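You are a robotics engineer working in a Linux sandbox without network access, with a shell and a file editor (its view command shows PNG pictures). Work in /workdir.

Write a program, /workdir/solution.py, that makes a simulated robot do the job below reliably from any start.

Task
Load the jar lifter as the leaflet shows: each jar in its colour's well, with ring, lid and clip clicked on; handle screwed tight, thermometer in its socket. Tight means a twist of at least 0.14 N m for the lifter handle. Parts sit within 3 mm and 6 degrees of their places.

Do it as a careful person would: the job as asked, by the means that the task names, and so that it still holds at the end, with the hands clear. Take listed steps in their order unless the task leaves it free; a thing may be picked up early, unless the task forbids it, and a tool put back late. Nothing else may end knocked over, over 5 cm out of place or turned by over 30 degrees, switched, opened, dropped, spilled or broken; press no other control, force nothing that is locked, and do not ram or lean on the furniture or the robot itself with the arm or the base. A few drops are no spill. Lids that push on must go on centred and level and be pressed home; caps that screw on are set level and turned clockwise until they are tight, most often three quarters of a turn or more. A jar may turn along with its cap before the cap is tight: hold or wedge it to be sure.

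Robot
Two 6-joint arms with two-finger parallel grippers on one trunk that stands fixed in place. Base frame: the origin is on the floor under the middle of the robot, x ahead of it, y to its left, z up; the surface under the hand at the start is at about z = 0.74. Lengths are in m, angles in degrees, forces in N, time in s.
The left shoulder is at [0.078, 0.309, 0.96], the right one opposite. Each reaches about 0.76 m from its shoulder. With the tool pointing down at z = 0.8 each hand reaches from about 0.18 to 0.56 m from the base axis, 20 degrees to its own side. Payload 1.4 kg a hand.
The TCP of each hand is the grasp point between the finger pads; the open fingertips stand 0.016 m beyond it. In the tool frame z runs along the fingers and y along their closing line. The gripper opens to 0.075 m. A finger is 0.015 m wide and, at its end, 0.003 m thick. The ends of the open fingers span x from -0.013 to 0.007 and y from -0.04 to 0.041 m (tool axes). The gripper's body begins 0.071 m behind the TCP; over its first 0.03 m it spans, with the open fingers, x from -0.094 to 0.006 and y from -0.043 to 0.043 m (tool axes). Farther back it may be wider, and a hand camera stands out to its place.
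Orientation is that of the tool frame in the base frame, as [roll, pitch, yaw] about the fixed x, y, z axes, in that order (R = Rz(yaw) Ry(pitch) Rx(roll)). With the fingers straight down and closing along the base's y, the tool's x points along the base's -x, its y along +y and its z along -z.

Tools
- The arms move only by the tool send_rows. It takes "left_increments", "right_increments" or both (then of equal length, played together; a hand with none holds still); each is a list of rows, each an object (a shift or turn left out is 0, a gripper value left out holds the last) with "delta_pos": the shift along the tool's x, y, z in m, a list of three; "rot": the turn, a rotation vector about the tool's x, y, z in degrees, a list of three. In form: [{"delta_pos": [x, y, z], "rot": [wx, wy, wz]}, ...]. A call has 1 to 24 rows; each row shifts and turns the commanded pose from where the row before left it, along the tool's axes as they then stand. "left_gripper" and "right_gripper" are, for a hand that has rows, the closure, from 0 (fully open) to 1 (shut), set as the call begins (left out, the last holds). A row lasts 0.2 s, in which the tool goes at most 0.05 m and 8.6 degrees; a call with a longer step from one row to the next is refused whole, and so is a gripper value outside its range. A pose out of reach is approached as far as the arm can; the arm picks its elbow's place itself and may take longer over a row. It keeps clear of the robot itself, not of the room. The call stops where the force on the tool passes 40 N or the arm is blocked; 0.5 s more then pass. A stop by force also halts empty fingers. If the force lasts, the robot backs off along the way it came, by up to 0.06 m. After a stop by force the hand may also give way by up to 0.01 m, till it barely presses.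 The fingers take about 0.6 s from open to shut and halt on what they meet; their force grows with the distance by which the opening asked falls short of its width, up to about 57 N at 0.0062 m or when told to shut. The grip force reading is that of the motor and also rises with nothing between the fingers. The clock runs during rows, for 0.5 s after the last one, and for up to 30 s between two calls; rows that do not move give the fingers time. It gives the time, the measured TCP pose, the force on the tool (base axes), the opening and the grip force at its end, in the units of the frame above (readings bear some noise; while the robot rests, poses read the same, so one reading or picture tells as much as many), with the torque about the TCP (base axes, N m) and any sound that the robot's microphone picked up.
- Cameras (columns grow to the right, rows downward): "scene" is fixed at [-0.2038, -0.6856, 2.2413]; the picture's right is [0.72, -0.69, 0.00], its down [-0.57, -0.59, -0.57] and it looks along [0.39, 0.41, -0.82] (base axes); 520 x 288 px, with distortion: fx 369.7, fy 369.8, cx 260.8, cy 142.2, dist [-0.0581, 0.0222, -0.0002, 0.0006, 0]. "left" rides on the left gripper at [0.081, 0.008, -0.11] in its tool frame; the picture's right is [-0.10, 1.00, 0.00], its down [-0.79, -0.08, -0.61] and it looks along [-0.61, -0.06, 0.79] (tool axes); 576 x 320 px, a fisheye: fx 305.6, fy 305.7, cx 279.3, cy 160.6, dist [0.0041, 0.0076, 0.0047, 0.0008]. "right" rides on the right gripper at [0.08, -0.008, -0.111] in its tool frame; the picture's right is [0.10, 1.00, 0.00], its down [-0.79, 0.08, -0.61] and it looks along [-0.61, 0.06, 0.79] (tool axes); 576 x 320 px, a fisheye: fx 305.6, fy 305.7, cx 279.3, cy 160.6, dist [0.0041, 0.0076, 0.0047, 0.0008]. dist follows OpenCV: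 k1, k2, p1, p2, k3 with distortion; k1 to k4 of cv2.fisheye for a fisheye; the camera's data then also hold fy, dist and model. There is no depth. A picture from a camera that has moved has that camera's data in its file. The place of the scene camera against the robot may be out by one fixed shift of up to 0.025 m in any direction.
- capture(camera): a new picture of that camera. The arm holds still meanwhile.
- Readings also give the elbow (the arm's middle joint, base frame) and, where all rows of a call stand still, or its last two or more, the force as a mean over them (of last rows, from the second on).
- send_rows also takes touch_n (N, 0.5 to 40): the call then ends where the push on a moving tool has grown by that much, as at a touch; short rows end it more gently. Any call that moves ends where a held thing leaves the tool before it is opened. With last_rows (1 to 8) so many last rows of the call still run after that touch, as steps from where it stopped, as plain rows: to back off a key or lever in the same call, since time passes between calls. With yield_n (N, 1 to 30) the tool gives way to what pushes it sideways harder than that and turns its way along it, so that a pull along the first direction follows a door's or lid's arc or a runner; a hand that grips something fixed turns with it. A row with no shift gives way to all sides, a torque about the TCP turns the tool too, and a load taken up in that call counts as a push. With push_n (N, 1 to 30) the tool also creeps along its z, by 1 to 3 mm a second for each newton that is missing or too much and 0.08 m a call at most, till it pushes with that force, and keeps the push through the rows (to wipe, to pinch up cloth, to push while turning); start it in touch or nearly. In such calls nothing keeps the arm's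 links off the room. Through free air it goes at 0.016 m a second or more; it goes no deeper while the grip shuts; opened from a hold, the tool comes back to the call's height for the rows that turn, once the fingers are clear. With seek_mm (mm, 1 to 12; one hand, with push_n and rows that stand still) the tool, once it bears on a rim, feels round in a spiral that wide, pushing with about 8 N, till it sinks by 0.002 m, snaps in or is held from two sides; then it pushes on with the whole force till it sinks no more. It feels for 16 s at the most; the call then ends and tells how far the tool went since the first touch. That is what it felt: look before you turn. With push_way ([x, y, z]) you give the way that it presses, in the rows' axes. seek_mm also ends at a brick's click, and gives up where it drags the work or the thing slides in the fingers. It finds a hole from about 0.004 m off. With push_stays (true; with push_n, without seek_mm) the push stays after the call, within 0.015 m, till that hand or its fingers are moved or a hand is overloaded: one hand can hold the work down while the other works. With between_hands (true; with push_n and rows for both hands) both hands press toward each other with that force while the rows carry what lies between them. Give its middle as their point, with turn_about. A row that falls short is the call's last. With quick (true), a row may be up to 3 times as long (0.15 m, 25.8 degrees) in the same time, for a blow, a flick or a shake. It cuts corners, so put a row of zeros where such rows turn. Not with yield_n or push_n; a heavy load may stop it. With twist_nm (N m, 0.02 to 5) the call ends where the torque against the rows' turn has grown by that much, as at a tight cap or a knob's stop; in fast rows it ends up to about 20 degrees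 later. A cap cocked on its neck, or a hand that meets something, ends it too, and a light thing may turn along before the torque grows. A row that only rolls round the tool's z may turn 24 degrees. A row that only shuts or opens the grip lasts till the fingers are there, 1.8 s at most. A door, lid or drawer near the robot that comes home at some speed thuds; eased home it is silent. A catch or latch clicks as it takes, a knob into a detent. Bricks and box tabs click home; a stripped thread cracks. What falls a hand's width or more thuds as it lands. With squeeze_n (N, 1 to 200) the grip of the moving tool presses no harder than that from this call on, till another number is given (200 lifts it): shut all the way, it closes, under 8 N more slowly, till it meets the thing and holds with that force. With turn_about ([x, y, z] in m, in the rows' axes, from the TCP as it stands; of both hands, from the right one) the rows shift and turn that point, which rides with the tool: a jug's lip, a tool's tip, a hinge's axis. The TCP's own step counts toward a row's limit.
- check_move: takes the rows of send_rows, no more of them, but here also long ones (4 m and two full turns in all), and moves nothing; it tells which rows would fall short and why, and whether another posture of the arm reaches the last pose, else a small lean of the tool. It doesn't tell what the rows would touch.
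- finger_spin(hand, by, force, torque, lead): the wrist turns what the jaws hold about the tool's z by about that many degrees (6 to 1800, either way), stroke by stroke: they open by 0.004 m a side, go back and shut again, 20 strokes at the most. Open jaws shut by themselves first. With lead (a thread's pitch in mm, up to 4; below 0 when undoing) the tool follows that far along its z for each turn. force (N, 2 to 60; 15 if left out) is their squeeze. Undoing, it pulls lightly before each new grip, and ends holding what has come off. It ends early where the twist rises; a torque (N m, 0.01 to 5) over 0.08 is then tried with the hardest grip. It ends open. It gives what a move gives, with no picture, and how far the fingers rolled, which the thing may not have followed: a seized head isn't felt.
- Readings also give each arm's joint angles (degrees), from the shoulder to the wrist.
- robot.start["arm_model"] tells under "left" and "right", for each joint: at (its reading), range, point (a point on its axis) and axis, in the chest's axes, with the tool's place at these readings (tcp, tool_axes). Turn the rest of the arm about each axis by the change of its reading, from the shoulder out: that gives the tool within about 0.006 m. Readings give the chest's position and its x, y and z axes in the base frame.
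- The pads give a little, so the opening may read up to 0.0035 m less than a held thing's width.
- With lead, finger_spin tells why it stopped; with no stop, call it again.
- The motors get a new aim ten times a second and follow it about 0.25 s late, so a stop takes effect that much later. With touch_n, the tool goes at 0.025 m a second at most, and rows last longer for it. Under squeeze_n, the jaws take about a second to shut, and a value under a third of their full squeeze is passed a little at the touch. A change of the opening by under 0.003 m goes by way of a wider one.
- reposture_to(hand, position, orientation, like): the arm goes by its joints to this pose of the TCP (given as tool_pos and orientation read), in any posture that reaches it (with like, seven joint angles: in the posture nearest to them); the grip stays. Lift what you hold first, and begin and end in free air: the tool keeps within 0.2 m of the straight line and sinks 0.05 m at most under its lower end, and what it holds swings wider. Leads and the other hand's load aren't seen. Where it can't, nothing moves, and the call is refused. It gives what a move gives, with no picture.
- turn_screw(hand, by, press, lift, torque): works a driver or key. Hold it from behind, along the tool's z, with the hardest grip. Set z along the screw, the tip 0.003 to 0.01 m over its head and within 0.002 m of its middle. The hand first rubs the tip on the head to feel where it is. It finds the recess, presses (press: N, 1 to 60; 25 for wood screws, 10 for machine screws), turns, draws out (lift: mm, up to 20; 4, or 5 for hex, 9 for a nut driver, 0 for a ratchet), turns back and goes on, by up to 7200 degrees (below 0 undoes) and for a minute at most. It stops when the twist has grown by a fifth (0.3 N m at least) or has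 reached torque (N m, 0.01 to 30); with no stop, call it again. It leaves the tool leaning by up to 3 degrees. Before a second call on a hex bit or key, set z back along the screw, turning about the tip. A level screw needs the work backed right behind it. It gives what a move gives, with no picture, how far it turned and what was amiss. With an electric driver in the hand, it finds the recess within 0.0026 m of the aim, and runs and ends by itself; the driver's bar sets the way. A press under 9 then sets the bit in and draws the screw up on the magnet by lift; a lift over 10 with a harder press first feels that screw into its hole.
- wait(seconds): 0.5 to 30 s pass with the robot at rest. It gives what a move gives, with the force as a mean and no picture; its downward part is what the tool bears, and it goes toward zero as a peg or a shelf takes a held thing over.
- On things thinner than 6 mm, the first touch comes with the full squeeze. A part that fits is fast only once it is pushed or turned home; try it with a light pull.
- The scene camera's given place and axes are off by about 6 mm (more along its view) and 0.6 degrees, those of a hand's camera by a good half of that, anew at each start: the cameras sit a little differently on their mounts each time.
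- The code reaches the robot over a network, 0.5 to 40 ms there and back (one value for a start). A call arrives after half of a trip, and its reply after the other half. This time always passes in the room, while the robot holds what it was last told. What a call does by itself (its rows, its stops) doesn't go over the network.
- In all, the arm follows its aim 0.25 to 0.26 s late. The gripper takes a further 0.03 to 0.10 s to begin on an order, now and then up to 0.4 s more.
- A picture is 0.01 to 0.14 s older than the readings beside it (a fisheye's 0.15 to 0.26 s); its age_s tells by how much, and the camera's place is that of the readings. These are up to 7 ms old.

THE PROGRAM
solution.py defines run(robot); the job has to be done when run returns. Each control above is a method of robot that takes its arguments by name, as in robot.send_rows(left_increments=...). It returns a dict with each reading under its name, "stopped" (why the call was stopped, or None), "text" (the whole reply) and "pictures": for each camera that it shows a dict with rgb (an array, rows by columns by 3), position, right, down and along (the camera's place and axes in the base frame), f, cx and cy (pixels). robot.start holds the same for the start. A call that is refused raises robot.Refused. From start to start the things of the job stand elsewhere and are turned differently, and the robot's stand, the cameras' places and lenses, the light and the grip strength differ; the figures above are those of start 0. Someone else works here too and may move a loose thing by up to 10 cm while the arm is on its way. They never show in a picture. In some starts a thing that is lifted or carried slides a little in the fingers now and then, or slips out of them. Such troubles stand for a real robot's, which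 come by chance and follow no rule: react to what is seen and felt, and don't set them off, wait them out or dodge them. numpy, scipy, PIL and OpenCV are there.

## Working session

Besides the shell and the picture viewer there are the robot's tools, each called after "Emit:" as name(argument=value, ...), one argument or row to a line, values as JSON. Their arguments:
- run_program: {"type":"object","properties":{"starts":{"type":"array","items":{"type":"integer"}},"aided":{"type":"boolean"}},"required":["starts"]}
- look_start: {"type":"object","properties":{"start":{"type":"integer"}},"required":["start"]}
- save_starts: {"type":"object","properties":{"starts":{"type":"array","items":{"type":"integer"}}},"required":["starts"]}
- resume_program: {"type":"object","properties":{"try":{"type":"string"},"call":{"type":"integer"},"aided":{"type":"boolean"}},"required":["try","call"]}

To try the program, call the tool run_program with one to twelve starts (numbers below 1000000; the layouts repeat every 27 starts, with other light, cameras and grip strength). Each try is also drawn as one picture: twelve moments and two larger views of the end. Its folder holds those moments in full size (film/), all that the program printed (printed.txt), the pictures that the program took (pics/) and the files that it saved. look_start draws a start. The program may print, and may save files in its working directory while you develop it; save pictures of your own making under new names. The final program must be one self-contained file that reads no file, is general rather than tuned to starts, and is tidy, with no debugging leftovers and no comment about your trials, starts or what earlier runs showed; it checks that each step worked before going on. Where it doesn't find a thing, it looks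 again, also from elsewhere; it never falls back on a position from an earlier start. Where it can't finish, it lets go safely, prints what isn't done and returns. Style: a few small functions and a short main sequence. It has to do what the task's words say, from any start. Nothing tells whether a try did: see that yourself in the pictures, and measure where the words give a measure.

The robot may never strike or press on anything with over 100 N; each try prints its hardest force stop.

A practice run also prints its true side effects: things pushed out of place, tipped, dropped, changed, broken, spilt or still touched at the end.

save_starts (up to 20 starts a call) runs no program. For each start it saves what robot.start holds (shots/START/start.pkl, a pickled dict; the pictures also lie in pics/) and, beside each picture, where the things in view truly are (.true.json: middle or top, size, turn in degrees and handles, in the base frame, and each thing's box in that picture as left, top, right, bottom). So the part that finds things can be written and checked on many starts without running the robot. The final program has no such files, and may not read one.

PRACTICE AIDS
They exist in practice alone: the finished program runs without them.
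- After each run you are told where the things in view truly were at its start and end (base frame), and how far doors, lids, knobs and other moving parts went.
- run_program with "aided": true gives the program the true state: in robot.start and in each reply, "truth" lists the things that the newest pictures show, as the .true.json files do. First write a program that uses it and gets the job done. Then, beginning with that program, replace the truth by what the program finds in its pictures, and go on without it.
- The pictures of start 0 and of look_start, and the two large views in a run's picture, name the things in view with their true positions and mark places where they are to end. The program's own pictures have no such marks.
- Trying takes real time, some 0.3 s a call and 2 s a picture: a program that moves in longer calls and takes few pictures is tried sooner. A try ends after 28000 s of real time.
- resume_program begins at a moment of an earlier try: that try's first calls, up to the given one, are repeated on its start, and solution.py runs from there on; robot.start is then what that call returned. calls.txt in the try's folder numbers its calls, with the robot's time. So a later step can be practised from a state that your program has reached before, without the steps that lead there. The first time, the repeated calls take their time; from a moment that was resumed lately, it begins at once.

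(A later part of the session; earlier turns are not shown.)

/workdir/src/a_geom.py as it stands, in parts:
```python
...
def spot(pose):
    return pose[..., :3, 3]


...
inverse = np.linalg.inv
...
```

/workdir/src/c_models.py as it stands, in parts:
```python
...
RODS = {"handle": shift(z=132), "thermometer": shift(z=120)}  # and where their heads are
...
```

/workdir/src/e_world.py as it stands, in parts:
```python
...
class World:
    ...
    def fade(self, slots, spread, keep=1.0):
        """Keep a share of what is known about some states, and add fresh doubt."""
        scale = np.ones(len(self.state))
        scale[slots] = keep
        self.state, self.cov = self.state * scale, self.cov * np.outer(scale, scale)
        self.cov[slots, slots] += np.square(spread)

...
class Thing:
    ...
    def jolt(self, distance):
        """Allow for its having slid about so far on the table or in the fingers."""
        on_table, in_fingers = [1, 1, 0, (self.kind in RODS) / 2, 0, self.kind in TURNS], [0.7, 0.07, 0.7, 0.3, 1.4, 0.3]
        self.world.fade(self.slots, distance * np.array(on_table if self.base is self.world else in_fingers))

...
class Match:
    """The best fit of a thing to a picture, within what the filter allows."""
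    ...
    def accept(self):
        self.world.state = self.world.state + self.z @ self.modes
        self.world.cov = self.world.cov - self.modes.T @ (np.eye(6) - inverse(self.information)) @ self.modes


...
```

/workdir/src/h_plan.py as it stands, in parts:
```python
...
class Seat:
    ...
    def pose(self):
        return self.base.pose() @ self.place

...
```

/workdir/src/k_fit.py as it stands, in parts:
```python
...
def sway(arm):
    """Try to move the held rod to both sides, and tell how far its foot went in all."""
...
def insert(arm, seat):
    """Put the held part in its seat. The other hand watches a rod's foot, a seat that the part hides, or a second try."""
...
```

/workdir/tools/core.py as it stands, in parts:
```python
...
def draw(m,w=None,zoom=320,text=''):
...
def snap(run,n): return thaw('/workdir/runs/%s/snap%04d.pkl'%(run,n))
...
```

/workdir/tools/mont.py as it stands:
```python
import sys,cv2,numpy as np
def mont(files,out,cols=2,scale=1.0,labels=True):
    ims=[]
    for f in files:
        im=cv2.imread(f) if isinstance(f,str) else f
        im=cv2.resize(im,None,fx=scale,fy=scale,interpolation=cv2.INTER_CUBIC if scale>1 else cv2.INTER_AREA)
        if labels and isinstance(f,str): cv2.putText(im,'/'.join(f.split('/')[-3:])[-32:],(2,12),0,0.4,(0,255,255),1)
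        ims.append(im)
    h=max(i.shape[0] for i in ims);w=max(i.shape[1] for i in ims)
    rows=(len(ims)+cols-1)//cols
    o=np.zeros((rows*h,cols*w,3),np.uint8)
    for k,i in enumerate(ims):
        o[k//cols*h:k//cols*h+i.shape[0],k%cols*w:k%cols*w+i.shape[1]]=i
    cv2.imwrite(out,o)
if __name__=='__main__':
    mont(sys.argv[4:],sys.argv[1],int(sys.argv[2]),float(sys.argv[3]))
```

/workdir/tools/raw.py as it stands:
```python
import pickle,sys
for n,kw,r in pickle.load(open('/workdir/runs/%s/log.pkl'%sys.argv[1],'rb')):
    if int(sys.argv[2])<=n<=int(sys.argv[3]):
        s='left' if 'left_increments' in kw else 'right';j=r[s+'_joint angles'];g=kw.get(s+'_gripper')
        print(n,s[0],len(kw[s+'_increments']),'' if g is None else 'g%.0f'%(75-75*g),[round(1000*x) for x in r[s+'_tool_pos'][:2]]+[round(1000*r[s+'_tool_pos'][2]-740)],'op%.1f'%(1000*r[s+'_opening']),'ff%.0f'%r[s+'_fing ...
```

Emit:
run_program(
  starts=[132,133,135,144,146,148,149,150,152,154,156,157],
  aided=true,
)

```text
start 132: the program ran to its end; ended at 916 s after 440 calls; force stops 0; side effects: none; picture: runs/034_start132/film.png
truly, at the start (base frame, m): jar lifter middle [0.457, -0.011, 0.761], turned 93.0 degrees; bottled plum jar middle [0.306, 0.146, 0.781], turned -112.0 degrees; rubber ring middle [0.444, -0.223, 0.762], turned -88.0 degrees; bottling lid middle [0.458, -0.504, 0.747], turned 101.0 degrees; bottled apricot jar middle [0.429, 0.195, 0.781], turned 112.0 degrees; rubber ring middle [0.447, -0.309, 0.762], turned -88.0 degrees; bottling lid middle [0.269, -0.383, 0.747], turned 142.0 degrees; bottled gooseberry jar middle [0.571, 0.256, 0.781], turned -2.0 degrees; rubber ring middle [0.451, -0.395, 0.762], turned -88.0 degrees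; bottling lid middle [0.577, -0.377, 0.747], turned -64.0 degrees; bottling thermometer middle [0.64, -0.14, 0.752], turned -143.0 degrees; spring clip middle [0.599, 0.126, 0.759], turned 165.0 degrees; spring clip middle [0.465, 0.403, 0.759], turned -107.0 degrees; spring clip middle [0.459, 0.306, 0.759], turned -26.0 degrees; lifter handle middle [0.711, -0.309, 0.752], turned -18.0 degrees; ring board middle [0.447, -0.309, 0.752], turned -88.0 degrees
truly, at the end (base frame, m): jar lifter middle [0.339, -0.012, 0.761], turned 105.0 degrees; bottled plum jar middle [0.384, -0.057, 0.793], turned -97.0 degrees; rubber ring middle [0.444, -0.223, 0.762], turned -88.0 degrees; bottling lid middle [0.458, -0.504, 0.747], turned 101.0 degrees; bottled apricot jar middle [0.354, 0.048, 0.793], turned 91.0 degrees; rubber ring middle [0.447, -0.309, 0.762], turned -88.0 degrees; bottling lid middle [0.269, -0.383, 0.747], turned 142.0 degrees; bottled gooseberry jar middle [0.571, 0.256, 0.781], turned -2.0 degrees; rubber ring middle [0.451, -0.395, 0.762], turned -88.0 degrees; bottling lid middle [0.577, -0.377, 0.747], turned -64.0 degrees; bottling thermometer middle [0.414, 0.008, 0.815], turned 162.0 degrees; spring clip middle [0.599, 0.126, 0.759], turned 165.0 degrees; spring clip middle [0.465, 0.403, 0.759], turned -107.0 degrees; spring clip middle [0.459, 0.306, 0.759], turned -26.0 degrees; lifter handle middle [0.711, -0.309, 0.752], turned -18.0 degrees; leaflet middle [0.814, 0.107, 0.873], turned -91.0 degrees

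start 133: the program ran to its end; ended at 1410 s after 560 calls; force stops 1, the hardest at 40 N; side effects: none; picture: runs/034_start133/film.png
truly, at the start (base frame, m): jar lifter middle [0.465, -0.005, 0.761], turned 93.0 degrees; bottled plum jar middle [0.474, 0.334, 0.781], turned -103.0 degrees; rubber ring middle [0.485, -0.169, 0.762], turned -90.0 degrees; bottling lid middle [0.58, -0.288, 0.747], turned -167.0 degrees; bottled apricot jar middle [0.486, 0.208, 0.781], turned 7.0 degrees; rubber ring middle [0.485, -0.255, 0.762], turned -90.0 degrees; bottling lid middle [0.645, -0.046, 0.747], turned -25.0 degrees; bottled gooseberry jar middle [0.722, 0.253, 0.781], turned -79.0 degrees; rubber ring middle [0.485, -0.341, 0.762], turned -90.0 degrees; bottling lid middle [0.396, -0.32, 0.747], turned -47.0 degrees; bottling thermometer middle [0.77, -0.25, 0.752], turned 3.0 degrees; spring clip middle [0.577, 0.165, 0.759], turned 97.0 degrees; spring clip middle [0.657, 0.141, 0.759], turned 66.0 degrees; spring clip middle [0.561, 0.31, 0.759], turned -50.0 degrees; lifter handle middle [0.563, -0.355, 0.752], turned 25.0 degrees; ring board middle [0.485, -0.255, 0.752], turned -90.0 degrees
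truly, at the end (base frame, m): jar lifter middle [0.367, 0.03, 0.761], turned 40.0 degrees; bottled plum jar middle [0.346, -0.029, 0.793], turned -165.0 degrees; rubber ring middle [0.485, -0.169, 0.762], turned -90.0 degrees; bottling lid middle [0.58, -0.288, 0.747], turned -167.0 degrees; bottled apricot jar middle [0.428, 0.041, 0.793], turned -1.0 degrees; rubber ring middle [0.485, -0.255, 0.762], turned -90.0 degrees; bottling lid middle [0.645, -0.046, 0.747], turned -25.0 degrees; bottled gooseberry jar middle [0.722, 0.253, 0.781], turned -79.0 degrees; rubber ring middle [0.485, -0.341, 0.762], turned -90.0 degrees; bottling lid middle [0.396, -0.32, 0.747], turned -47.0 degrees; bottling thermometer middle [0.843, -0.202, 0.752], turned -31.0 degrees; spring clip middle [0.577, 0.165, 0.759], turned 97.0 degrees; spring clip middle [0.657, 0.141, 0.759], turned 66.0 degrees; spring clip middle [0.561, 0.31, 0.759], turned -50.0 degrees; lifter handle middle [0.563, -0.355, 0.752], turned 25.0 degrees; ring board middle [0.485, -0.255, 0.752], turned -90.0 degrees
Setback: the fingers missed the lifter
Setback: the fingers missed the thermometer
Setback: the right arm stopped in row 3 (right hand): the force on the tool passed its limit at 40 N (the readings are from after the stop); the commanded pose is now the measured one
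Setback: the right arm stopped in row 24 (right hand): the arm was blocked; the commanded pose is now the measured one
Setback: the thermometer can't be drawn nearer
Setback: the thermometer can't be drawn nearer
Setback: the thermometer can't be drawn nearer
Setback: the thermometer can't be drawn nearer
Setback: the thermometer can't be drawn nearer
RuntimeError('cap')

start 135: the program ran to its end; ended at 1043 s after 476 calls; force stops 0; side effects: none; picture: runs/034_start135/film.png
truly, at the start (base frame, m): jar lifter middle [0.397, 0.023, 0.761], turned 108.0 degrees; bottled plum jar middle [0.435, 0.221, 0.781], turned -18.0 degrees; rubber ring middle [0.435, -0.169, 0.762], turned -90.0 degrees; bottling lid middle [0.523, -0.2, 0.747], turned 44.0 degrees; bottled apricot jar middle [0.297, 0.327, 0.781], turned 28.0 degrees; rubber ring middle [0.435, -0.255, 0.762], turned -90.0 degrees; bottling lid middle [0.741, -0.249, 0.747], turned 124.0 degrees; bottled gooseberry jar middle [0.674, 0.255, 0.781], turned -72.0 degrees; rubber ring middle [0.435, -0.341, 0.762], turned -90.0 degrees; bottling lid middle [0.52, -0.384, 0.747], turned 87.0 degrees; bottling thermometer middle [0.33, -0.232, 0.752], turned -145.0 degrees; spring clip middle [0.572, 0.081, 0.759], turned 16.0 degrees; spring clip middle [0.484, 0.316, 0.759], turned 126.0 degrees; spring clip middle [0.585, 0.207, 0.759], turned -108.0 degrees; lifter handle middle [0.606, -0.083, 0.752], turned -94.0 degrees; ring board middle [0.435, -0.255, 0.752], turned -90.0 degrees
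truly, at the end (base frame, m): jar lifter middle [0.338, 0.011, 0.761], turned 97.0 degrees; bottled plum jar middle [0.374, -0.039, 0.793], turned -40.0 degrees; rubber ring middle [0.435, -0.169, 0.762], turned -90.0 degrees; bottling lid middle [0.523, -0.2, 0.747], turned 44.0 degrees; bottled apricot jar middle [0.363, 0.067, 0.793], turned -32.0 degrees; rubber ring middle [0.435, -0.255, 0.762], turned -90.0 degrees; bottling lid middle [0.741, -0.249, 0.747], turned 124.0 degrees; bottled gooseberry jar middle [0.674, 0.255, 0.781], turned -72.0 degrees; rubber ring middle [0.435, -0.341, 0.762], turned -90.0 degrees; bottling lid middle [0.52, -0.384, 0.747], turned 87.0 degrees; bottling thermometer middle [0.416, 0.02, 0.815], turned 122.0 degrees; spring clip middle [0.572, 0.081, 0.759], turned 16.0 degrees; spring clip middle [0.484, 0.316, 0.759], turned 126.0 degrees; spring clip middle [0.585, 0.207, 0.759], turned -108.0 degrees; lifter handle middle [0.606, -0.083, 0.752], turned -94.0 degrees; ring board middle [0.435, -0.255, 0.752], turned -90.0 degrees
Setback: the apricot jar is not where it was

start 144: the program ran to its end; ended at 1082 s after 490 calls; force stops 0; side effects: none; picture: runs/034_start144/film.png
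truly, at the start (base frame, m): jar lifter middle [0.445, 0.046, 0.761], turned -92.0 degrees; bottled plum jar middle [0.369, 0.21, 0.781], turned 85.0 degrees; rubber ring middle [0.338, -0.137, 0.762], turned -94.0 degrees; bottling lid middle [0.453, -0.145, 0.747], turned -99.0 degrees; bottled apricot jar middle [0.576, 0.236, 0.781], turned -143.0 degrees; rubber ring middle [0.332, -0.222, 0.762], turned -94.0 degrees; bottling lid middle [0.647, 0.123, 0.747], turned 143.0 degrees; bottled gooseberry jar middle [0.525, 0.394, 0.781], turned -105.0 degrees; rubber ring middle [0.326, -0.308, 0.762], turned -94.0 degrees; bottling lid middle [0.457, -0.337, 0.747], turned 119.0 degrees; bottling thermometer middle [0.788, -0.135, 0.752], turned -36.0 degrees; spring clip middle [0.409, 0.386, 0.759], turned -23.0 degrees; spring clip middle [0.472, 0.21, 0.759], turned -97.0 degrees; spring clip middle [0.627, 0.34, 0.759], turned 99.0 degrees; lifter handle middle [0.355, -0.383, 0.756], turned 50.0 degrees; ring board middle [0.332, -0.222, 0.752], turned -94.0 degrees
truly, at the end (base frame, m): jar lifter middle [0.34, 0.037, 0.761], turned -82.0 degrees; bottled plum jar middle [0.302, 0.085, 0.793], turned 86.0 degrees; rubber ring middle [0.338, -0.137, 0.762], turned -94.0 degrees; bottling lid middle [0.453, -0.145, 0.747], turned -99.0 degrees; bottled apricot jar middle [0.317, -0.021, 0.793], turned 165.0 degrees; rubber ring middle [0.332, -0.222, 0.762], turned -94.0 degrees; bottling lid middle [0.647, 0.123, 0.747], turned 143.0 degrees; bottled gooseberry jar middle [0.525, 0.394, 0.781], turned -105.0 degrees; rubber ring middle [0.326, -0.308, 0.762], turned -94.0 degrees; bottling lid middle [0.537, -0.295, 0.747], turned 119.0 degrees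; bottling thermometer middle [0.262, 0.026, 0.815], turned 165.0 degrees; spring clip middle [0.409, 0.386, 0.759], turned -23.0 degrees; spring clip middle [0.472, 0.21, 0.759], turned -97.0 degrees; spring clip middle [0.627, 0.34, 0.759], turned 99.0 degrees; lifter handle middle [0.355, -0.383, 0.756], turned 50.0 degrees; ring board middle [0.332, -0.222, 0.752], turned -94.0 degrees
Setback: the thermometer is not where it was

start 146: the program ran to its end; ended at 1213 s after 543 calls; force stops 0; side effects: none; picture: runs/034_start146/film.png
truly, at the start (base frame, m): jar lifter middle [0.463, -0.008, 0.761], turned -90.0 degrees; bottled plum jar middle [0.52, 0.386, 0.781], turned 37.0 degrees; rubber ring middle [0.321, -0.178, 0.762], turned -80.0 degrees; bottling lid middle [0.574, -0.376, 0.747], turned 110.0 degrees; bottled apricot jar middle [0.503, 0.229, 0.781], turned -156.0 degrees; rubber ring middle [0.337, -0.263, 0.762], turned -80.0 degrees; bottling lid middle [0.663, -0.32, 0.747], turned -8.0 degrees; bottled gooseberry jar middle [0.613, 0.186, 0.781], turned -1.0 degrees; rubber ring middle [0.352, -0.347, 0.762], turned -80.0 degrees; bottling lid middle [0.486, -0.436, 0.747], turned 75.0 degrees; bottling thermometer middle [0.51, -0.226, 0.752], turned -136.0 degrees; spring clip middle [0.668, 0.113, 0.759], turned -41.0 degrees; spring clip middle [0.392, 0.151, 0.759], turned -29.0 degrees; spring clip middle [0.65, 0.298, 0.759], turned 7.0 degrees; lifter handle middle [0.656, -0.003, 0.752], turned 156.0 degrees; ring board middle [0.337, -0.263, 0.752], turned -80.0 degrees
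truly, at the end (base frame, m): jar lifter middle [0.329, -0.006, 0.761], turned -92.0 degrees; bottled plum jar middle [0.3, 0.05, 0.793], turned -24.0 degrees; rubber ring middle [0.321, -0.178, 0.762], turned -80.0 degrees; bottling lid middle [0.574, -0.376, 0.747], turned 110.0 degrees; bottled apricot jar middle [0.297, -0.059, 0.793], turned 149.0 degrees; rubber ring middle [0.337, -0.263, 0.762], turned -80.0 degrees; bottling lid middle [0.663, -0.32, 0.747], turned -8.0 degrees; bottled gooseberry jar middle [0.613, 0.186, 0.781], turned -1.0 degrees; rubber ring middle [0.352, -0.347, 0.762], turned -80.0 degrees; bottling lid middle [0.486, -0.436, 0.747], turned 75.0 degrees; bottling thermometer middle [0.25, -0.003, 0.815], turned 133.0 degrees; spring clip middle [0.668, 0.113, 0.759], turned -41.0 degrees; spring clip middle [0.392, 0.151, 0.759], turned -29.0 degrees; spring clip middle [0.65, 0.298, 0.759], turned 7.0 degrees; lifter handle middle [0.656, -0.003, 0.752], turned 156.0 degrees; ring board middle [0.337, -0.263, 0.752], turned -80.0 degrees
Setback: the thermometer slipped out

start 148: the program ran to its end; ended at 927 s after 459 calls; force stops 0; side effects: none; picture: runs/034_start148/film.png
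truly, at the start (base frame, m): jar lifter middle [0.456, -0.039, 0.761], turned -92.0 degrees; bottled plum jar middle [0.61, 0.195, 0.781], turned 177.0 degrees; rubber ring middle [0.344, -0.225, 0.762], turned -92.0 degrees; bottling lid middle [0.747, -0.317, 0.747], turned -73.0 degrees; bottled apricot jar middle [0.662, 0.097, 0.781], turned -154.0 degrees; rubber ring middle [0.34, -0.311, 0.762], turned -92.0 degrees; bottling lid middle [0.608, -0.028, 0.747], turned -16.0 degrees; bottled gooseberry jar middle [0.294, 0.194, 0.781], turned 169.0 degrees; rubber ring middle [0.337, -0.397, 0.762], turned -92.0 degrees; bottling lid middle [0.576, -0.387, 0.747], turned 162.0 degrees; bottling thermometer middle [0.55, -0.26, 0.752], turned -61.0 degrees; spring clip middle [0.439, 0.156, 0.759], turned -143.0 degrees; spring clip middle [0.521, 0.205, 0.759], turned -109.0 degrees; spring clip middle [0.464, 0.362, 0.759], turned 166.0 degrees; lifter handle middle [0.562, -0.18, 0.752], turned -42.0 degrees; ring board middle [0.34, -0.311, 0.752], turned -92.0 degrees
truly, at the end (base frame, m): jar lifter middle [0.345, -0.003, 0.761], turned -97.0 degrees; bottled plum jar middle [0.322, 0.053, 0.793], turned 129.0 degrees; rubber ring middle [0.344, -0.225, 0.762], turned -92.0 degrees; bottling lid middle [0.747, -0.317, 0.747], turned -73.0 degrees; bottled apricot jar middle [0.308, -0.054, 0.793], turned 158.0 degrees; rubber ring middle [0.34, -0.311, 0.762], turned -92.0 degrees; bottling lid middle [0.608, -0.028, 0.747], turned -16.0 degrees; bottled gooseberry jar middle [0.294, 0.194, 0.781], turned 169.0 degrees; rubber ring middle [0.337, -0.397, 0.762], turned -92.0 degrees; bottling lid middle [0.576, -0.387, 0.747], turned 162.0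 degrees; bottling thermometer middle [0.267, 0.005, 0.815], turned 71.0 degrees; spring clip middle [0.439, 0.156, 0.759], turned -143.0 degrees; spring clip middle [0.521, 0.205, 0.759], turned -109.0 degrees; spring clip middle [0.464, 0.362, 0.759], turned 166.0 degrees; lifter handle middle [0.562, -0.18, 0.752], turned -42.0 degrees; ring board middle [0.34, -0.311, 0.752], turned -92.0 degrees

start 149: the program ran to its end; ended at 832 s after 390 calls; force stops 0; side effects: none; picture: runs/034_start149/film.png
truly, at the start (base frame, m): jar lifter middle [0.446, 0.011, 0.761], turned -92.0 degrees; bottled plum jar middle [0.595, 0.316, 0.781], turned -178.0 degrees; rubber ring middle [0.435, -0.169, 0.762], turned -90.0 degrees; bottling lid middle [0.719, -0.304, 0.747], turned -32.0 degrees; bottled apricot jar middle [0.303, 0.251, 0.781], turned -95.0 degrees; rubber ring middle [0.435, -0.255, 0.762], turned -90.0 degrees; bottling lid middle [0.275, -0.081, 0.747], turned 61.0 degrees; bottled gooseberry jar middle [0.623, 0.211, 0.781], turned -29.0 degrees; rubber ring middle [0.435, -0.341, 0.762], turned -90.0 degrees; bottling lid middle [0.57, -0.362, 0.747], turned -63.0 degrees; bottling thermometer middle [0.537, -0.169, 0.752], turned 0.0 degrees; spring clip middle [0.676, -0.083, 0.759], turned 33.0 degrees; spring clip middle [0.43, 0.189, 0.759], turned 0.0 degrees; spring clip middle [0.494, 0.436, 0.759], turned -180.0 degrees; lifter handle middle [0.669, 0.008, 0.758], turned -116.0 degrees; ring board middle [0.435, -0.255, 0.752], turned -90.0 degrees
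truly, at the end (base frame, m): jar lifter middle [0.378, 0.022, 0.761], turned -91.0 degrees; bottled plum jar middle [0.349, 0.076, 0.793], turned 139.0 degrees; rubber ring middle [0.435, -0.169, 0.762], turned -90.0 degrees; bottling lid middle [0.719, -0.304, 0.747], turned -32.0 degrees; bottled apricot jar middle [0.345, -0.03, 0.793], turned 179.0 degrees; rubber ring middle [0.435, -0.255, 0.762], turned -90.0 degrees; bottling lid middle [0.275, -0.081, 0.747], turned 61.0 degrees; bottled gooseberry jar middle [0.623, 0.211, 0.781], turned -29.0 degrees; rubber ring middle [0.435, -0.341, 0.762], turned -90.0 degrees; bottling lid middle [0.57, -0.362, 0.747], turned -63.0 degrees; bottling thermometer middle [0.3, 0.023, 0.815], turned 143.0 degrees; spring clip middle [0.676, -0.083, 0.759], turned 33.0 degrees; spring clip middle [0.43, 0.189, 0.759], turned 0.0 degrees; spring clip middle [0.494, 0.436, 0.759], turned -180.0 degrees; lifter handle middle [0.669, 0.008, 0.758], turned -116.0 degrees; drilled block middle [0.625, -0.2, 0.759], turned -90.0 degrees

start 150: the program ran to its end; ended at 954 s after 468 calls; force stops 0; side effects: none; picture: runs/034_start150/film.png
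truly, at the start (base frame, m): jar lifter middle [0.46, 0.1, 0.761], turned -90.0 degrees; bottled plum jar middle [0.501, 0.289, 0.781], turned 142.0 degrees; rubber ring middle [0.435, -0.069, 0.762], turned -90.0 degrees; bottling lid middle [0.286, -0.128, 0.747], turned -71.0 degrees; bottled apricot jar middle [0.508, 0.553, 0.781], turned -100.0 degrees; rubber ring middle [0.435, -0.155, 0.762], turned -90.0 degrees; bottling lid middle [0.602, -0.238, 0.747], turned -92.0 degrees; bottled gooseberry jar middle [0.421, 0.421, 0.781], turned 89.0 degrees; rubber ring middle [0.435, -0.241, 0.762], turned -90.0 degrees; bottling lid middle [0.727, -0.124, 0.747], turned 67.0 degrees; bottling thermometer middle [0.651, 0.007, 0.752], turned -138.0 degrees; spring clip middle [0.605, 0.191, 0.759], turned 105.0 degrees; spring clip middle [0.302, 0.262, 0.759], turned 110.0 degrees; spring clip middle [0.556, 0.377, 0.759], turned 80.0 degrees; lifter handle middle [0.551, -0.041, 0.752], turned 119.0 degrees; ring board middle [0.435, -0.155, 0.752], turned -90.0 degrees
truly, at the end (base frame, m): jar lifter middle [0.329, 0.064, 0.761], turned -74.0 degrees; bottled plum jar middle [0.285, 0.107, 0.793], turned 165.0 degrees; rubber ring middle [0.435, -0.069, 0.762], turned -90.0 degrees; bottling lid middle [0.286, -0.128, 0.747], turned -71.0 degrees; bottled apricot jar middle [0.315, 0.004, 0.793], turned -178.0 degrees; rubber ring middle [0.435, -0.155, 0.762], turned -90.0 degrees; bottling lid middle [0.602, -0.238, 0.747], turned -92.0 degrees; bottled gooseberry jar middle [0.421, 0.421, 0.781], turned 89.0 degrees; rubber ring middle [0.435, -0.241, 0.762], turned -90.0 degrees; bottling lid middle [0.727, -0.124, 0.747], turned 67.0 degrees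; bottling thermometer middle [0.254, 0.041, 0.815], turned 175.0 degrees; spring clip middle [0.605, 0.191, 0.759], turned 105.0 degrees; spring clip middle [0.302, 0.262, 0.759], turned 110.0 degrees; spring clip middle [0.556, 0.377, 0.759], turned 80.0 degrees; lifter handle middle [0.551, -0.041, 0.752], turned 119.0 degrees; ring board middle [0.435, -0.155, 0.752], turned -90.0 degrees

start 152: the program ran to its end; ended at 1180 s after 518 calls; force stops 0; side effects: none; picture: runs/034_start152/film.png
truly, at the start (base frame, m): jar lifter middle [0.46, -0.1, 0.761], turned -90.0 degrees; bottled plum jar middle [0.263, -0.036, 0.781], turned -88.0 degrees; rubber ring middle [0.419, -0.317, 0.762], turned -90.0 degrees; bottling lid middle [0.516, -0.253, 0.747], turned -97.0 degrees; bottled apricot jar middle [0.452, 0.306, 0.781], turned 42.0 degrees; rubber ring middle [0.419, -0.403, 0.762], turned -90.0 degrees; bottling lid middle [0.515, -0.392, 0.747], turned 73.0 degrees; bottled gooseberry jar middle [0.369, 0.173, 0.781], turned -118.0 degrees; rubber ring middle [0.42, -0.489, 0.762], turned -90.0 degrees; bottling lid middle [0.804, -0.314, 0.747], turned 81.0 degrees; bottling thermometer middle [0.664, -0.218, 0.752], turned -114.0 degrees; spring clip middle [0.525, 0.197, 0.759], turned 19.0 degrees; spring clip middle [0.622, 0.027, 0.759], turned -91.0 degrees; spring clip middle [0.53, 0.071, 0.759], turned -25.0 degrees; lifter handle middle [0.628, -0.157, 0.752], turned 109.0 degrees; ring board middle [0.419, -0.403, 0.752], turned -90.0 degrees
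truly, at the end (base frame, m): jar lifter middle [0.398, -0.016, 0.761], turned -115.0 degrees; bottled plum jar middle [0.394, 0.046, 0.793], turned -103.0 degrees; rubber ring middle [0.419, -0.317, 0.762], turned -90.0 degrees; bottling lid middle [0.516, -0.253, 0.747], turned -97.0 degrees; bottled apricot jar middle [0.348, -0.051, 0.793], turned -8.0 degrees; rubber ring middle [0.419, -0.403, 0.762], turned -90.0 degrees; bottling lid middle [0.515, -0.392, 0.747], turned 73.0 degrees; bottled gooseberry jar middle [0.369, 0.173, 0.781], turned -119.0 degrees; rubber ring middle [0.42, -0.489, 0.762], turned -90.0 degrees; bottling lid middle [0.804, -0.314, 0.747], turned 81.0 degrees; bottling thermometer middle [0.328, 0.017, 0.815], turned 69.0 degrees; spring clip middle [0.525, 0.197, 0.759], turned 19.0 degrees; spring clip middle [0.622, 0.027, 0.759], turned -91.0 degrees; spring clip middle [0.53, 0.071, 0.759], turned -25.0 degrees; lifter handle middle [0.628, -0.157, 0.752], turned 109.0 degrees; leaflet middle [0.804, 0.0, 0.873], turned -90.0 degrees
Setback: the thermometer slipped out

start 154: the program ran to its end; ended at 988 s after 473 calls; force stops 0; side effects: none; picture: runs/034_start154/film.png
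truly, at the start (base frame, m): jar lifter middle [0.397, -0.071, 0.761], turned 120.0 degrees; bottled plum jar middle [0.455, 0.338, 0.781], turned 86.0 degrees; rubber ring middle [0.409, -0.288, 0.762], turned -86.0 degrees; bottling lid middle [0.65, -0.425, 0.747], turned 177.0 degrees; bottled apricot jar middle [0.625, -0.045, 0.781], turned -42.0 degrees; rubber ring middle [0.415, -0.374, 0.762], turned -86.0 degrees; bottling lid middle [0.529, -0.324, 0.747], turned 17.0 degrees; bottled gooseberry jar middle [0.241, 0.129, 0.781], turned -174.0 degrees; rubber ring middle [0.421, -0.46, 0.762], turned -86.0 degrees; bottling lid middle [0.531, -0.5, 0.747], turned 149.0 degrees; bottling thermometer middle [0.272, -0.417, 0.752], turned -46.0 degrees; spring clip middle [0.56, 0.183, 0.759], turned -5.0 degrees; spring clip middle [0.36, 0.102, 0.759], turned 31.0 degrees; spring clip middle [0.352, 0.181, 0.759], turned 37.0 degrees; lifter handle middle [0.699, -0.269, 0.752], turned 11.0 degrees; ring board middle [0.415, -0.374, 0.752], turned -86.0 degrees
truly, at the end (base frame, m): jar lifter middle [0.345, -0.049, 0.761], turned 156.0 degrees; bottled plum jar middle [0.407, -0.043, 0.793], turned 32.0 degrees; rubber ring middle [0.409, -0.288, 0.762], turned -86.0 degrees; bottling lid middle [0.65, -0.425, 0.747], turned 177.0 degrees; bottled apricot jar middle [0.31, 0.001, 0.793], turned -7.0 degrees; rubber ring middle [0.415, -0.374, 0.762], turned -86.0 degrees; bottling lid middle [0.529, -0.324, 0.747], turned 17.0 degrees; bottled gooseberry jar middle [0.241, 0.129, 0.781], turned -174.0 degrees; rubber ring middle [0.421, -0.46, 0.762], turned -86.0 degrees; bottling lid middle [0.531, -0.5, 0.747], turned 149.0 degrees; bottling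 thermometer middle [0.376, 0.022, 0.815], turned 156.0 degrees; spring clip middle [0.56, 0.183, 0.759], turned -5.0 degrees; spring clip middle [0.36, 0.102, 0.759], turned 31.0 degrees; spring clip middle [0.352, 0.181, 0.759], turned 37.0 degrees; lifter handle middle [0.699, -0.269, 0.752], turned 11.0 degrees; ring board middle [0.415, -0.374, 0.752], turned -86.0 degrees

start 156: the program ran to its end; ended at 906 s after 424 calls; force stops 0; side effects: none; picture: runs/034_start156/film.png
truly, at the start (base frame, m): jar lifter middle [0.452, 0.002, 0.761], turned -88.0 degrees; bottled plum jar middle [0.24, 0.059, 0.781], turned -40.0 degrees; rubber ring middle [0.404, -0.166, 0.762], turned -90.0 degrees; bottling lid middle [0.777, -0.258, 0.747], turned -12.0 degrees; bottled apricot jar middle [0.216, 0.242, 0.781], turned -13.0 degrees; rubber ring middle [0.404, -0.252, 0.762], turned -90.0 degrees; bottling lid middle [0.648, -0.055, 0.747], turned -130.0 degrees; bottled gooseberry jar middle [0.578, 0.178, 0.781], turned -83.0 degrees; rubber ring middle [0.404, -0.338, 0.762], turned -90.0 degrees; bottling lid middle [0.495, -0.468, 0.747], turned -72.0 degrees; bottling thermometer middle [0.604, -0.33, 0.752], turned 57.0 degrees; spring clip middle [0.612, 0.067, 0.759], turned 128.0 degrees; spring clip middle [0.374, 0.458, 0.759], turned 148.0 degrees; spring clip middle [0.505, 0.315, 0.759], turned -146.0 degrees; lifter handle middle [0.549, -0.164, 0.752], turned 177.0 degrees; ring board middle [0.404, -0.252, 0.752], turned -90.0 degrees
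truly, at the end (base frame, m): jar lifter middle [0.361, 0.0, 0.761], turned -83.0 degrees; bottled plum jar middle [0.323, 0.048, 0.793], turned 63.0 degrees; rubber ring middle [0.404, -0.166, 0.762], turned -90.0 degrees; bottling lid middle [0.777, -0.258, 0.747], turned -12.0 degrees; bottled apricot jar middle [0.336, -0.056, 0.793], turned 115.0 degrees; rubber ring middle [0.404, -0.252, 0.762], turned -90.0 degrees; bottling lid middle [0.648, -0.055, 0.747], turned -130.0 degrees; bottled gooseberry jar middle [0.578, 0.178, 0.781], turned -83.0 degrees; rubber ring middle [0.404, -0.338, 0.762], turned -90.0 degrees; bottling lid middle [0.495, -0.468, 0.747], turned -72.0 degrees; bottling thermometer middle [0.283, -0.01, 0.815], turned 27.0 degrees; spring clip middle [0.612, 0.067, 0.759], turned 128.0 degrees; spring clip middle [0.374, 0.458, 0.759], turned 148.0 degrees; spring clip middle [0.505, 0.315, 0.759], turned -146.0 degrees; lifter handle middle [0.549, -0.164, 0.752], turned 177.0 degrees; ring board middle [0.404, -0.252, 0.752], turned -90.0 degrees

start 157: the program ran to its end; ended at 1064 s after 497 calls; force stops 0; side effects: none; picture: runs/034_start157/film.png
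truly, at the start (base frame, m): jar lifter middle [0.455, 0.012, 0.761], turned -1.0 degrees; bottled plum jar middle [0.305, 0.336, 0.781], turned -176.0 degrees; rubber ring middle [0.331, -0.19, 0.762], turned -72.0 degrees; bottling lid middle [0.503, -0.202, 0.747], turned -22.0 degrees; bottled apricot jar middle [0.493, 0.32, 0.781], turned 119.0 degrees; rubber ring middle [0.357, -0.272, 0.762], turned -72.0 degrees; bottling lid middle [0.653, -0.029, 0.747], turned -175.0 degrees; bottled gooseberry jar middle [0.655, 0.072, 0.781], turned -8.0 degrees; rubber ring middle [0.384, -0.354, 0.762], turned -72.0 degrees; bottling lid middle [0.559, -0.338, 0.747], turned 29.0 degrees; bottling thermometer middle [0.767, -0.22, 0.752], turned -11.0 degrees; spring clip middle [0.43, 0.455, 0.759], turned -106.0 degrees; spring clip middle [0.646, 0.21, 0.759], turned 127.0 degrees; spring clip middle [0.57, 0.396, 0.759], turned 163.0 degrees; lifter handle middle [0.559, -0.127, 0.752], turned -76.0 degrees; ring board middle [0.357, -0.272, 0.752], turned -72.0 degrees
truly, at the end (base frame, m): jar lifter middle [0.382, -0.018, 0.761], turned -40.0 degrees; bottled plum jar middle [0.32, -0.007, 0.793], turned 168.0 degrees; rubber ring middle [0.331, -0.19, 0.762], turned -72.0 degrees; bottling lid middle [0.503, -0.202, 0.747], turned -22.0 degrees; bottled apricot jar middle [0.404, -0.076, 0.793], turned 80.0 degrees; rubber ring middle [0.357, -0.272, 0.762], turned -72.0 degrees; bottling lid middle [0.653, -0.029, 0.747], turned -175.0 degrees; bottled gooseberry jar middle [0.655, 0.072, 0.781], turned -8.0 degrees; rubber ring middle [0.384, -0.354, 0.762], turned -72.0 degrees; bottling lid middle [0.559, -0.338, 0.747], turned 29.0 degrees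; bottling thermometer middle [0.332, -0.077, 0.815], turned 81.0 degrees; spring clip middle [0.43, 0.455, 0.759], turned -106.0 degrees; spring clip middle [0.646, 0.21, 0.759], turned 127.0 degrees; spring clip middle [0.57, 0.396, 0.759], turned 163.0 degrees; lifter handle middle [0.559, -0.126, 0.752], turned -75.0 degrees; ring board middle [0.357, -0.272, 0.752], turned -72.0 degrees
```

```bash
cd /workdir
for d in runs/034_start*; do echo -n "${d#runs/034_start}: "; awk '/> fill \[thermo/{f=1} f&&/AIM/{printf "a"} f&&/RUB/{printf "r"} f&&/SWAY/{printf " %.0f",$3} f&&/BESIDE/{printf "B "} f&&/HOME/{printf "%s | ",$3} f&&/SETBACK/{printf "S"}' $d/log.txt; echo; done; n=$(grep -n "> fill \[thermo" runs/034_start133/log.txt | head -1 | cut -d: -f1); tail -n +$n runs/034_start133/log.txt | grep -v "find [^t]\|see . \(lifter\|.*jar\|clip\|board\|ring\)" | cut -c1-150 | head -14; grep -B8 "missed the lifter" runs/034_start133/log.txt | cut -c1-150 | grep -v "see . \(ring\|board\|.*jar\)"
```

```text
132: ar 1T |  30B a 2T |  30B a 2T | a 2T | 
133: SSSSSSS
135: a 2T |  17B a 1T |  16B a 2T | ar 2T | 
144: Sa 6T |  28B a 7T |  20B a 8T | a 7T | 
146: Sa 7T |  28B a 4T |  20B a 5T | a 6T | 
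148: a 5T |  30B a 29a 5T |  31B a 6T | a 6T | 
149: a 3T |  25B a 3T |  25B a 4T | a 4T | 
150: a 6T |  30B a 7T |  32B a 8T | a 8T | 
152: Sa 2T |  28B a 2T |  29B a 2T | a 2T | 
154: a 1T |  3B a 2T |  19B ar 2T | ar 4T | 
156: a 4T |  17B a 4T |  28B a 2T | a 3T | 
157: a 4T |  22B ara 3T |  28B a 4T | a 4T | 
[245] > fill [thermometer/lift]
[245] > pick thermometer <R w13 lean35 c1.5> 0
[250]  see R thermometer T m0.67 c0.57 s0.82 z1.5 [1.0 -0.1 -0.8 -0.3 -0.0] err[-14.5 2.2 0.2] at[770 -250 12] t82/82.8 y3
[250]  see R block T m0.85 c0.54 s0.35 z0.5 [0.2 0.2 -0.0 0.0 0.0] err[-17.4 2.0 -0.0] at[675 -200 19] t0/0.0 y-90
[252] JOLT m0.60 R thermometer T m0.72 c0.47 s0.72 z1.6 [6.4 -0.1 -1.1 -0.4 0.0] err[-6.7 2.1 -0.3] at[770 -250 12] t82/82.3 y3
[252]  see R block T m0.69 c0.03 s0.28 z4.3 [0.4 -0.2 0.0 -0.0 -0.0] err[-16.9 1.8 -0.0] at[675 -200 19] t0/0.0 y-90
[258]  see R thermometer T m0.64 c0.33 s0.79 z1.5 [-2.1 0.2 0.5 0.3 0.1] err[-10.0 4.1 -0.9] at[770 -250 12] t82/82.6 y3
[263]  see R thermometer F m0.34 c0.34 s0.77 z3.4 [0.0 0.0 0.0 0.0 0.0] err[-42.0 -3.9 -0.9] at[802 -242 12] t82/82.6 y-153
[268]  see R thermometer F m0.38 c0.40 s0.76 z4.5 [0.0 0.0 0.0 0.0 0.0] err[-42.0 -3.9 -0.9] at[802 -242 12] t82/82.6 y-153
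[268] AT [3.0 0.7 0.3 0.1 -0.7 -1.0] q [1 78 -52 -86 -2 6] cant7 droop [0.5 -0.4 4.9 0.1 -0.2 -0.3]
[269] CLASP 13 0.00
[269] SETBACK pick the fingers missed the thermometer
[276] > survey 
[303] > rummage thermometer 
[69]  see R lid2 T m0.78 c0.78 s1.00 z0.4 [0.2 0.1 0.0 0.0 -0.0] err[-17.6 0.8 0.5] at[645 -46 7] t0/0.0 y-25
[71]  see R lifter None m0.08 c0.09 s0.52 z1.0 [0.0 0.0 0.0 0.0 0.0] err[26.5 -89.3 -0.0] at[421 85 21] t0/0.0 y67
[71]  see R lid2 T m0.80 c0.83 s1.00 z0.9 [0.2 0.1 -0.0 -0.0 -0.0] err[-17.5 0.9 0.5] at[645 -46 7] t0/0.0 y-25
[71]  see R clip1 T m0.78 c0.73 s0.57 z1.4 [0.3 -0.9 -0.0 0.0 -0.0] err[-20.4 1.1 -0.0] at[657 141 19] t0/0.0 y66
[71]  see R clip2 T m0.73 c0.61 s0.68 z1.0 [0.4 -0.4 -0.0 -0.0 -0.0] err[-19.5 0.8 -0.0] at[577 165 19] t0/0.0 y97
[77]  see R lifter F m0.07 c0.08 s0.64 z0.4 [0.0 0.0 0.0 0.0 0.0] err[26.4 -88.9 0.0] at[421 85 21] t0/0.0 y67
[77] AT [-0.9 -0.6 0.3 -0.1 0.1 0.3] q [33 58 -27 -62 2 4] cant0 droop [-0.3 -0.0 -3.2 -0.1 0.3 0.2]
[78] CLASP 18 0.00
[78] SETBACK haul the fingers missed the lifter
```

```bash
cd /workdir && python3 tools/raw.py 034_start133 251 267 | cut -c1-130; grep -B2 -A1 "SWAY 3" runs/034_start154/log.txt | cut -c1-140 | head -5;  python3 - <<'E'
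import sys,re;sys.path.insert(0,'tools')
from core import *
ims=[]
for n in (252,258):
    w,a,p,T=snap('034_start133',n);th=w.stock[-1];c=w.cov;s=w.state
    H=lambda:spot(inverse(a.pose())@th.pose()@RODS['thermometer'])
    print(n,'prior',H(),a.joints,'foot',w.state[a.foot],'off',w.state[a.offset]);m=Match(p,th);ims.append(draw(m,w=170,zoom=490,text=str(n)));m.accept();print(' fit',H());w.state,w.cov=s,c
    th.jolt(7);w.fade(th.slots,[0,0,2,0,0,0]);m=Match(p,th);ims.append(draw(m,w=170,zoom=490,text='jolt'));m.accept();print(' jolt',H())
mont(ims,'view/a.png',4)
import collections
C=collections.Counter()
for d in sorted(glob.glob('runs/03[2-4]_start*')):
    for l in open(d+'/log.txt'):
        m=re.match(r'\[(\d+)\] +see (.) (.+?) None m(\S+) c\S+ s(\S+) z(\S+) .*err\[(\S+) (\S+) ',l)
        if m and 0<float(m[4])<.2 and float(m[5])>.35: C[m[3],np.hypot(float(m[7]),float(m[8]))>25]+=1
print(C)
E
```

```text
251 r 13  [760, -301, 79] op23.0 ff0 F [-5, 0, 1] T [-1, -1, -5] [1.1, 72.6, 44.6, 3.8, 93.5, -4.7] 
253 r 9  [765, -305, 59] op23.0 ff0 F [-2, 0, 0] T [3, 0, 1] [0.6, 77.0, 40.4, 3.7, 92.9, -6.0] 
254 r 3  [765, -304, 62] op23.0 ff0 F [0, 0, 0] T [-2, 5, 3] [0.7, 76.9, 39.4, 5.2, 92.7, -5.5] 
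255 r 3  [763, -303, 50] op23.0 ff0 F [-4, 0, 1] T [0, 0, -2] [0.8, 78.4, 38.5, 5.6, 92.6, -6.2] 
256 r 4  [765, -303, 54] op23.0 ff0 F [2, 0, -1] T [-2, 4, -2] [0.8, 78.3, 37.9, 6.1, 92.5, -6.2] 
257 r 4  [765, -303, 55] op23.0 ff0 F [-2, 0, 0] T [3, 0, -3] [0.8, 78.2, 38.2, 5.6, 92.5, -6.9] 
259 r 4  [767, -303, 56] op23.0 ff0 F [1, 0, 0] T [-1, 1, 2] [0.7, 78.4, 38.1, 4.7, 92.4, -6.8] 
260 r 3  [766, -302, 51] op23.0 ff0 F [4, 0, 0] T [0, 2, -1] [0.8, 78.7, 38.6, 4.2, 92.5, -6.3] 
261 r 4  [763, -303, 51] op23.0 ff0 F [-1, 0, -1] T [3, 1, 0] [0.8, 78.2, 38.7, 5.8, 92.7, -6.3] 
262 r 3  [768, -303, 57] op23.0 ff0 F [0, 0, 0] T [3, 3, -1] [0.7, 78.3, 38.2, 4.4, 92.7, -5.9] 
264 r 3  [768, -303, 55] op23.0 ff0 F [3, 0, 0] T [-3, 0, 1] [0.7, 78.5, 38.3, 4.1, 92.6, -5.4] 
265 r 3  [768, -303, 55] op23.0 ff0 F [3, 0, -1] T [-4, 2, 1] [0.7, 78.5, 38.3, 4.1, 92.6, -5.4] 
266 r 3  [768, -304, 56] op23.0 ff0 F [0, 0, 0] T [3, 3, -1] [0.6, 78.3, 38.4, 4.2, 92.6, -5.6] 
267 r 3  [768, -302, 56] op23.0 ff0 F [2, 0, 0] T [2, -1, -1] [0.7, 78.4, 38.2, 4.2, 92.1, -5.9] 
[364] JOLT m0.46 L lifter T m0.66 c0.70 s0.76 z0.7 [-3.5 -2.7 -0.0 -0.0 -0.0] err[-6.5 0.2 -0.0] at[345 -49 21] t0/0.0 y156
[364]  see L thermometer T m0.66 c0.66 s0.83 z2.8 [-1.7 1.5 -0.2 0.1 0.1] err[-4.2 0.4 0.3] at[377 21 85] t2/1.8 y151
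[367] SWAY 3.35
[367] BESIDE [7.2 -13.7 0.0] 3.35
252 prior [23.7 -0.9 32.8] [  1.0  72.7 -45.4 -86.2  -3.4   4.8] foot [ 2.8 -1.5 -2.4 -0.4 -0.5  0.0] off [0.1 0.3 0.1 4.4 1.5 2.4]
 fit [23.6 -1.2 33.2]
 jolt [20.5 -1.0 40.0]
258 prior [ 3.7  0.2 20.1] [  0.8  78.2 -51.7 -84.5  -2.5   7.0] foot [ 2.6 -1.7 -2.6 -0.4 -0.5  0.0] off [ 0.1  0.4 -0.0  4.5  1.5  2.4]
 fit [ 3.7  0.2 20.9]
 jolt [-0.3  0.4 24.6]
Counter({('lifter', True): 1, ('lid0', True): 1})
```

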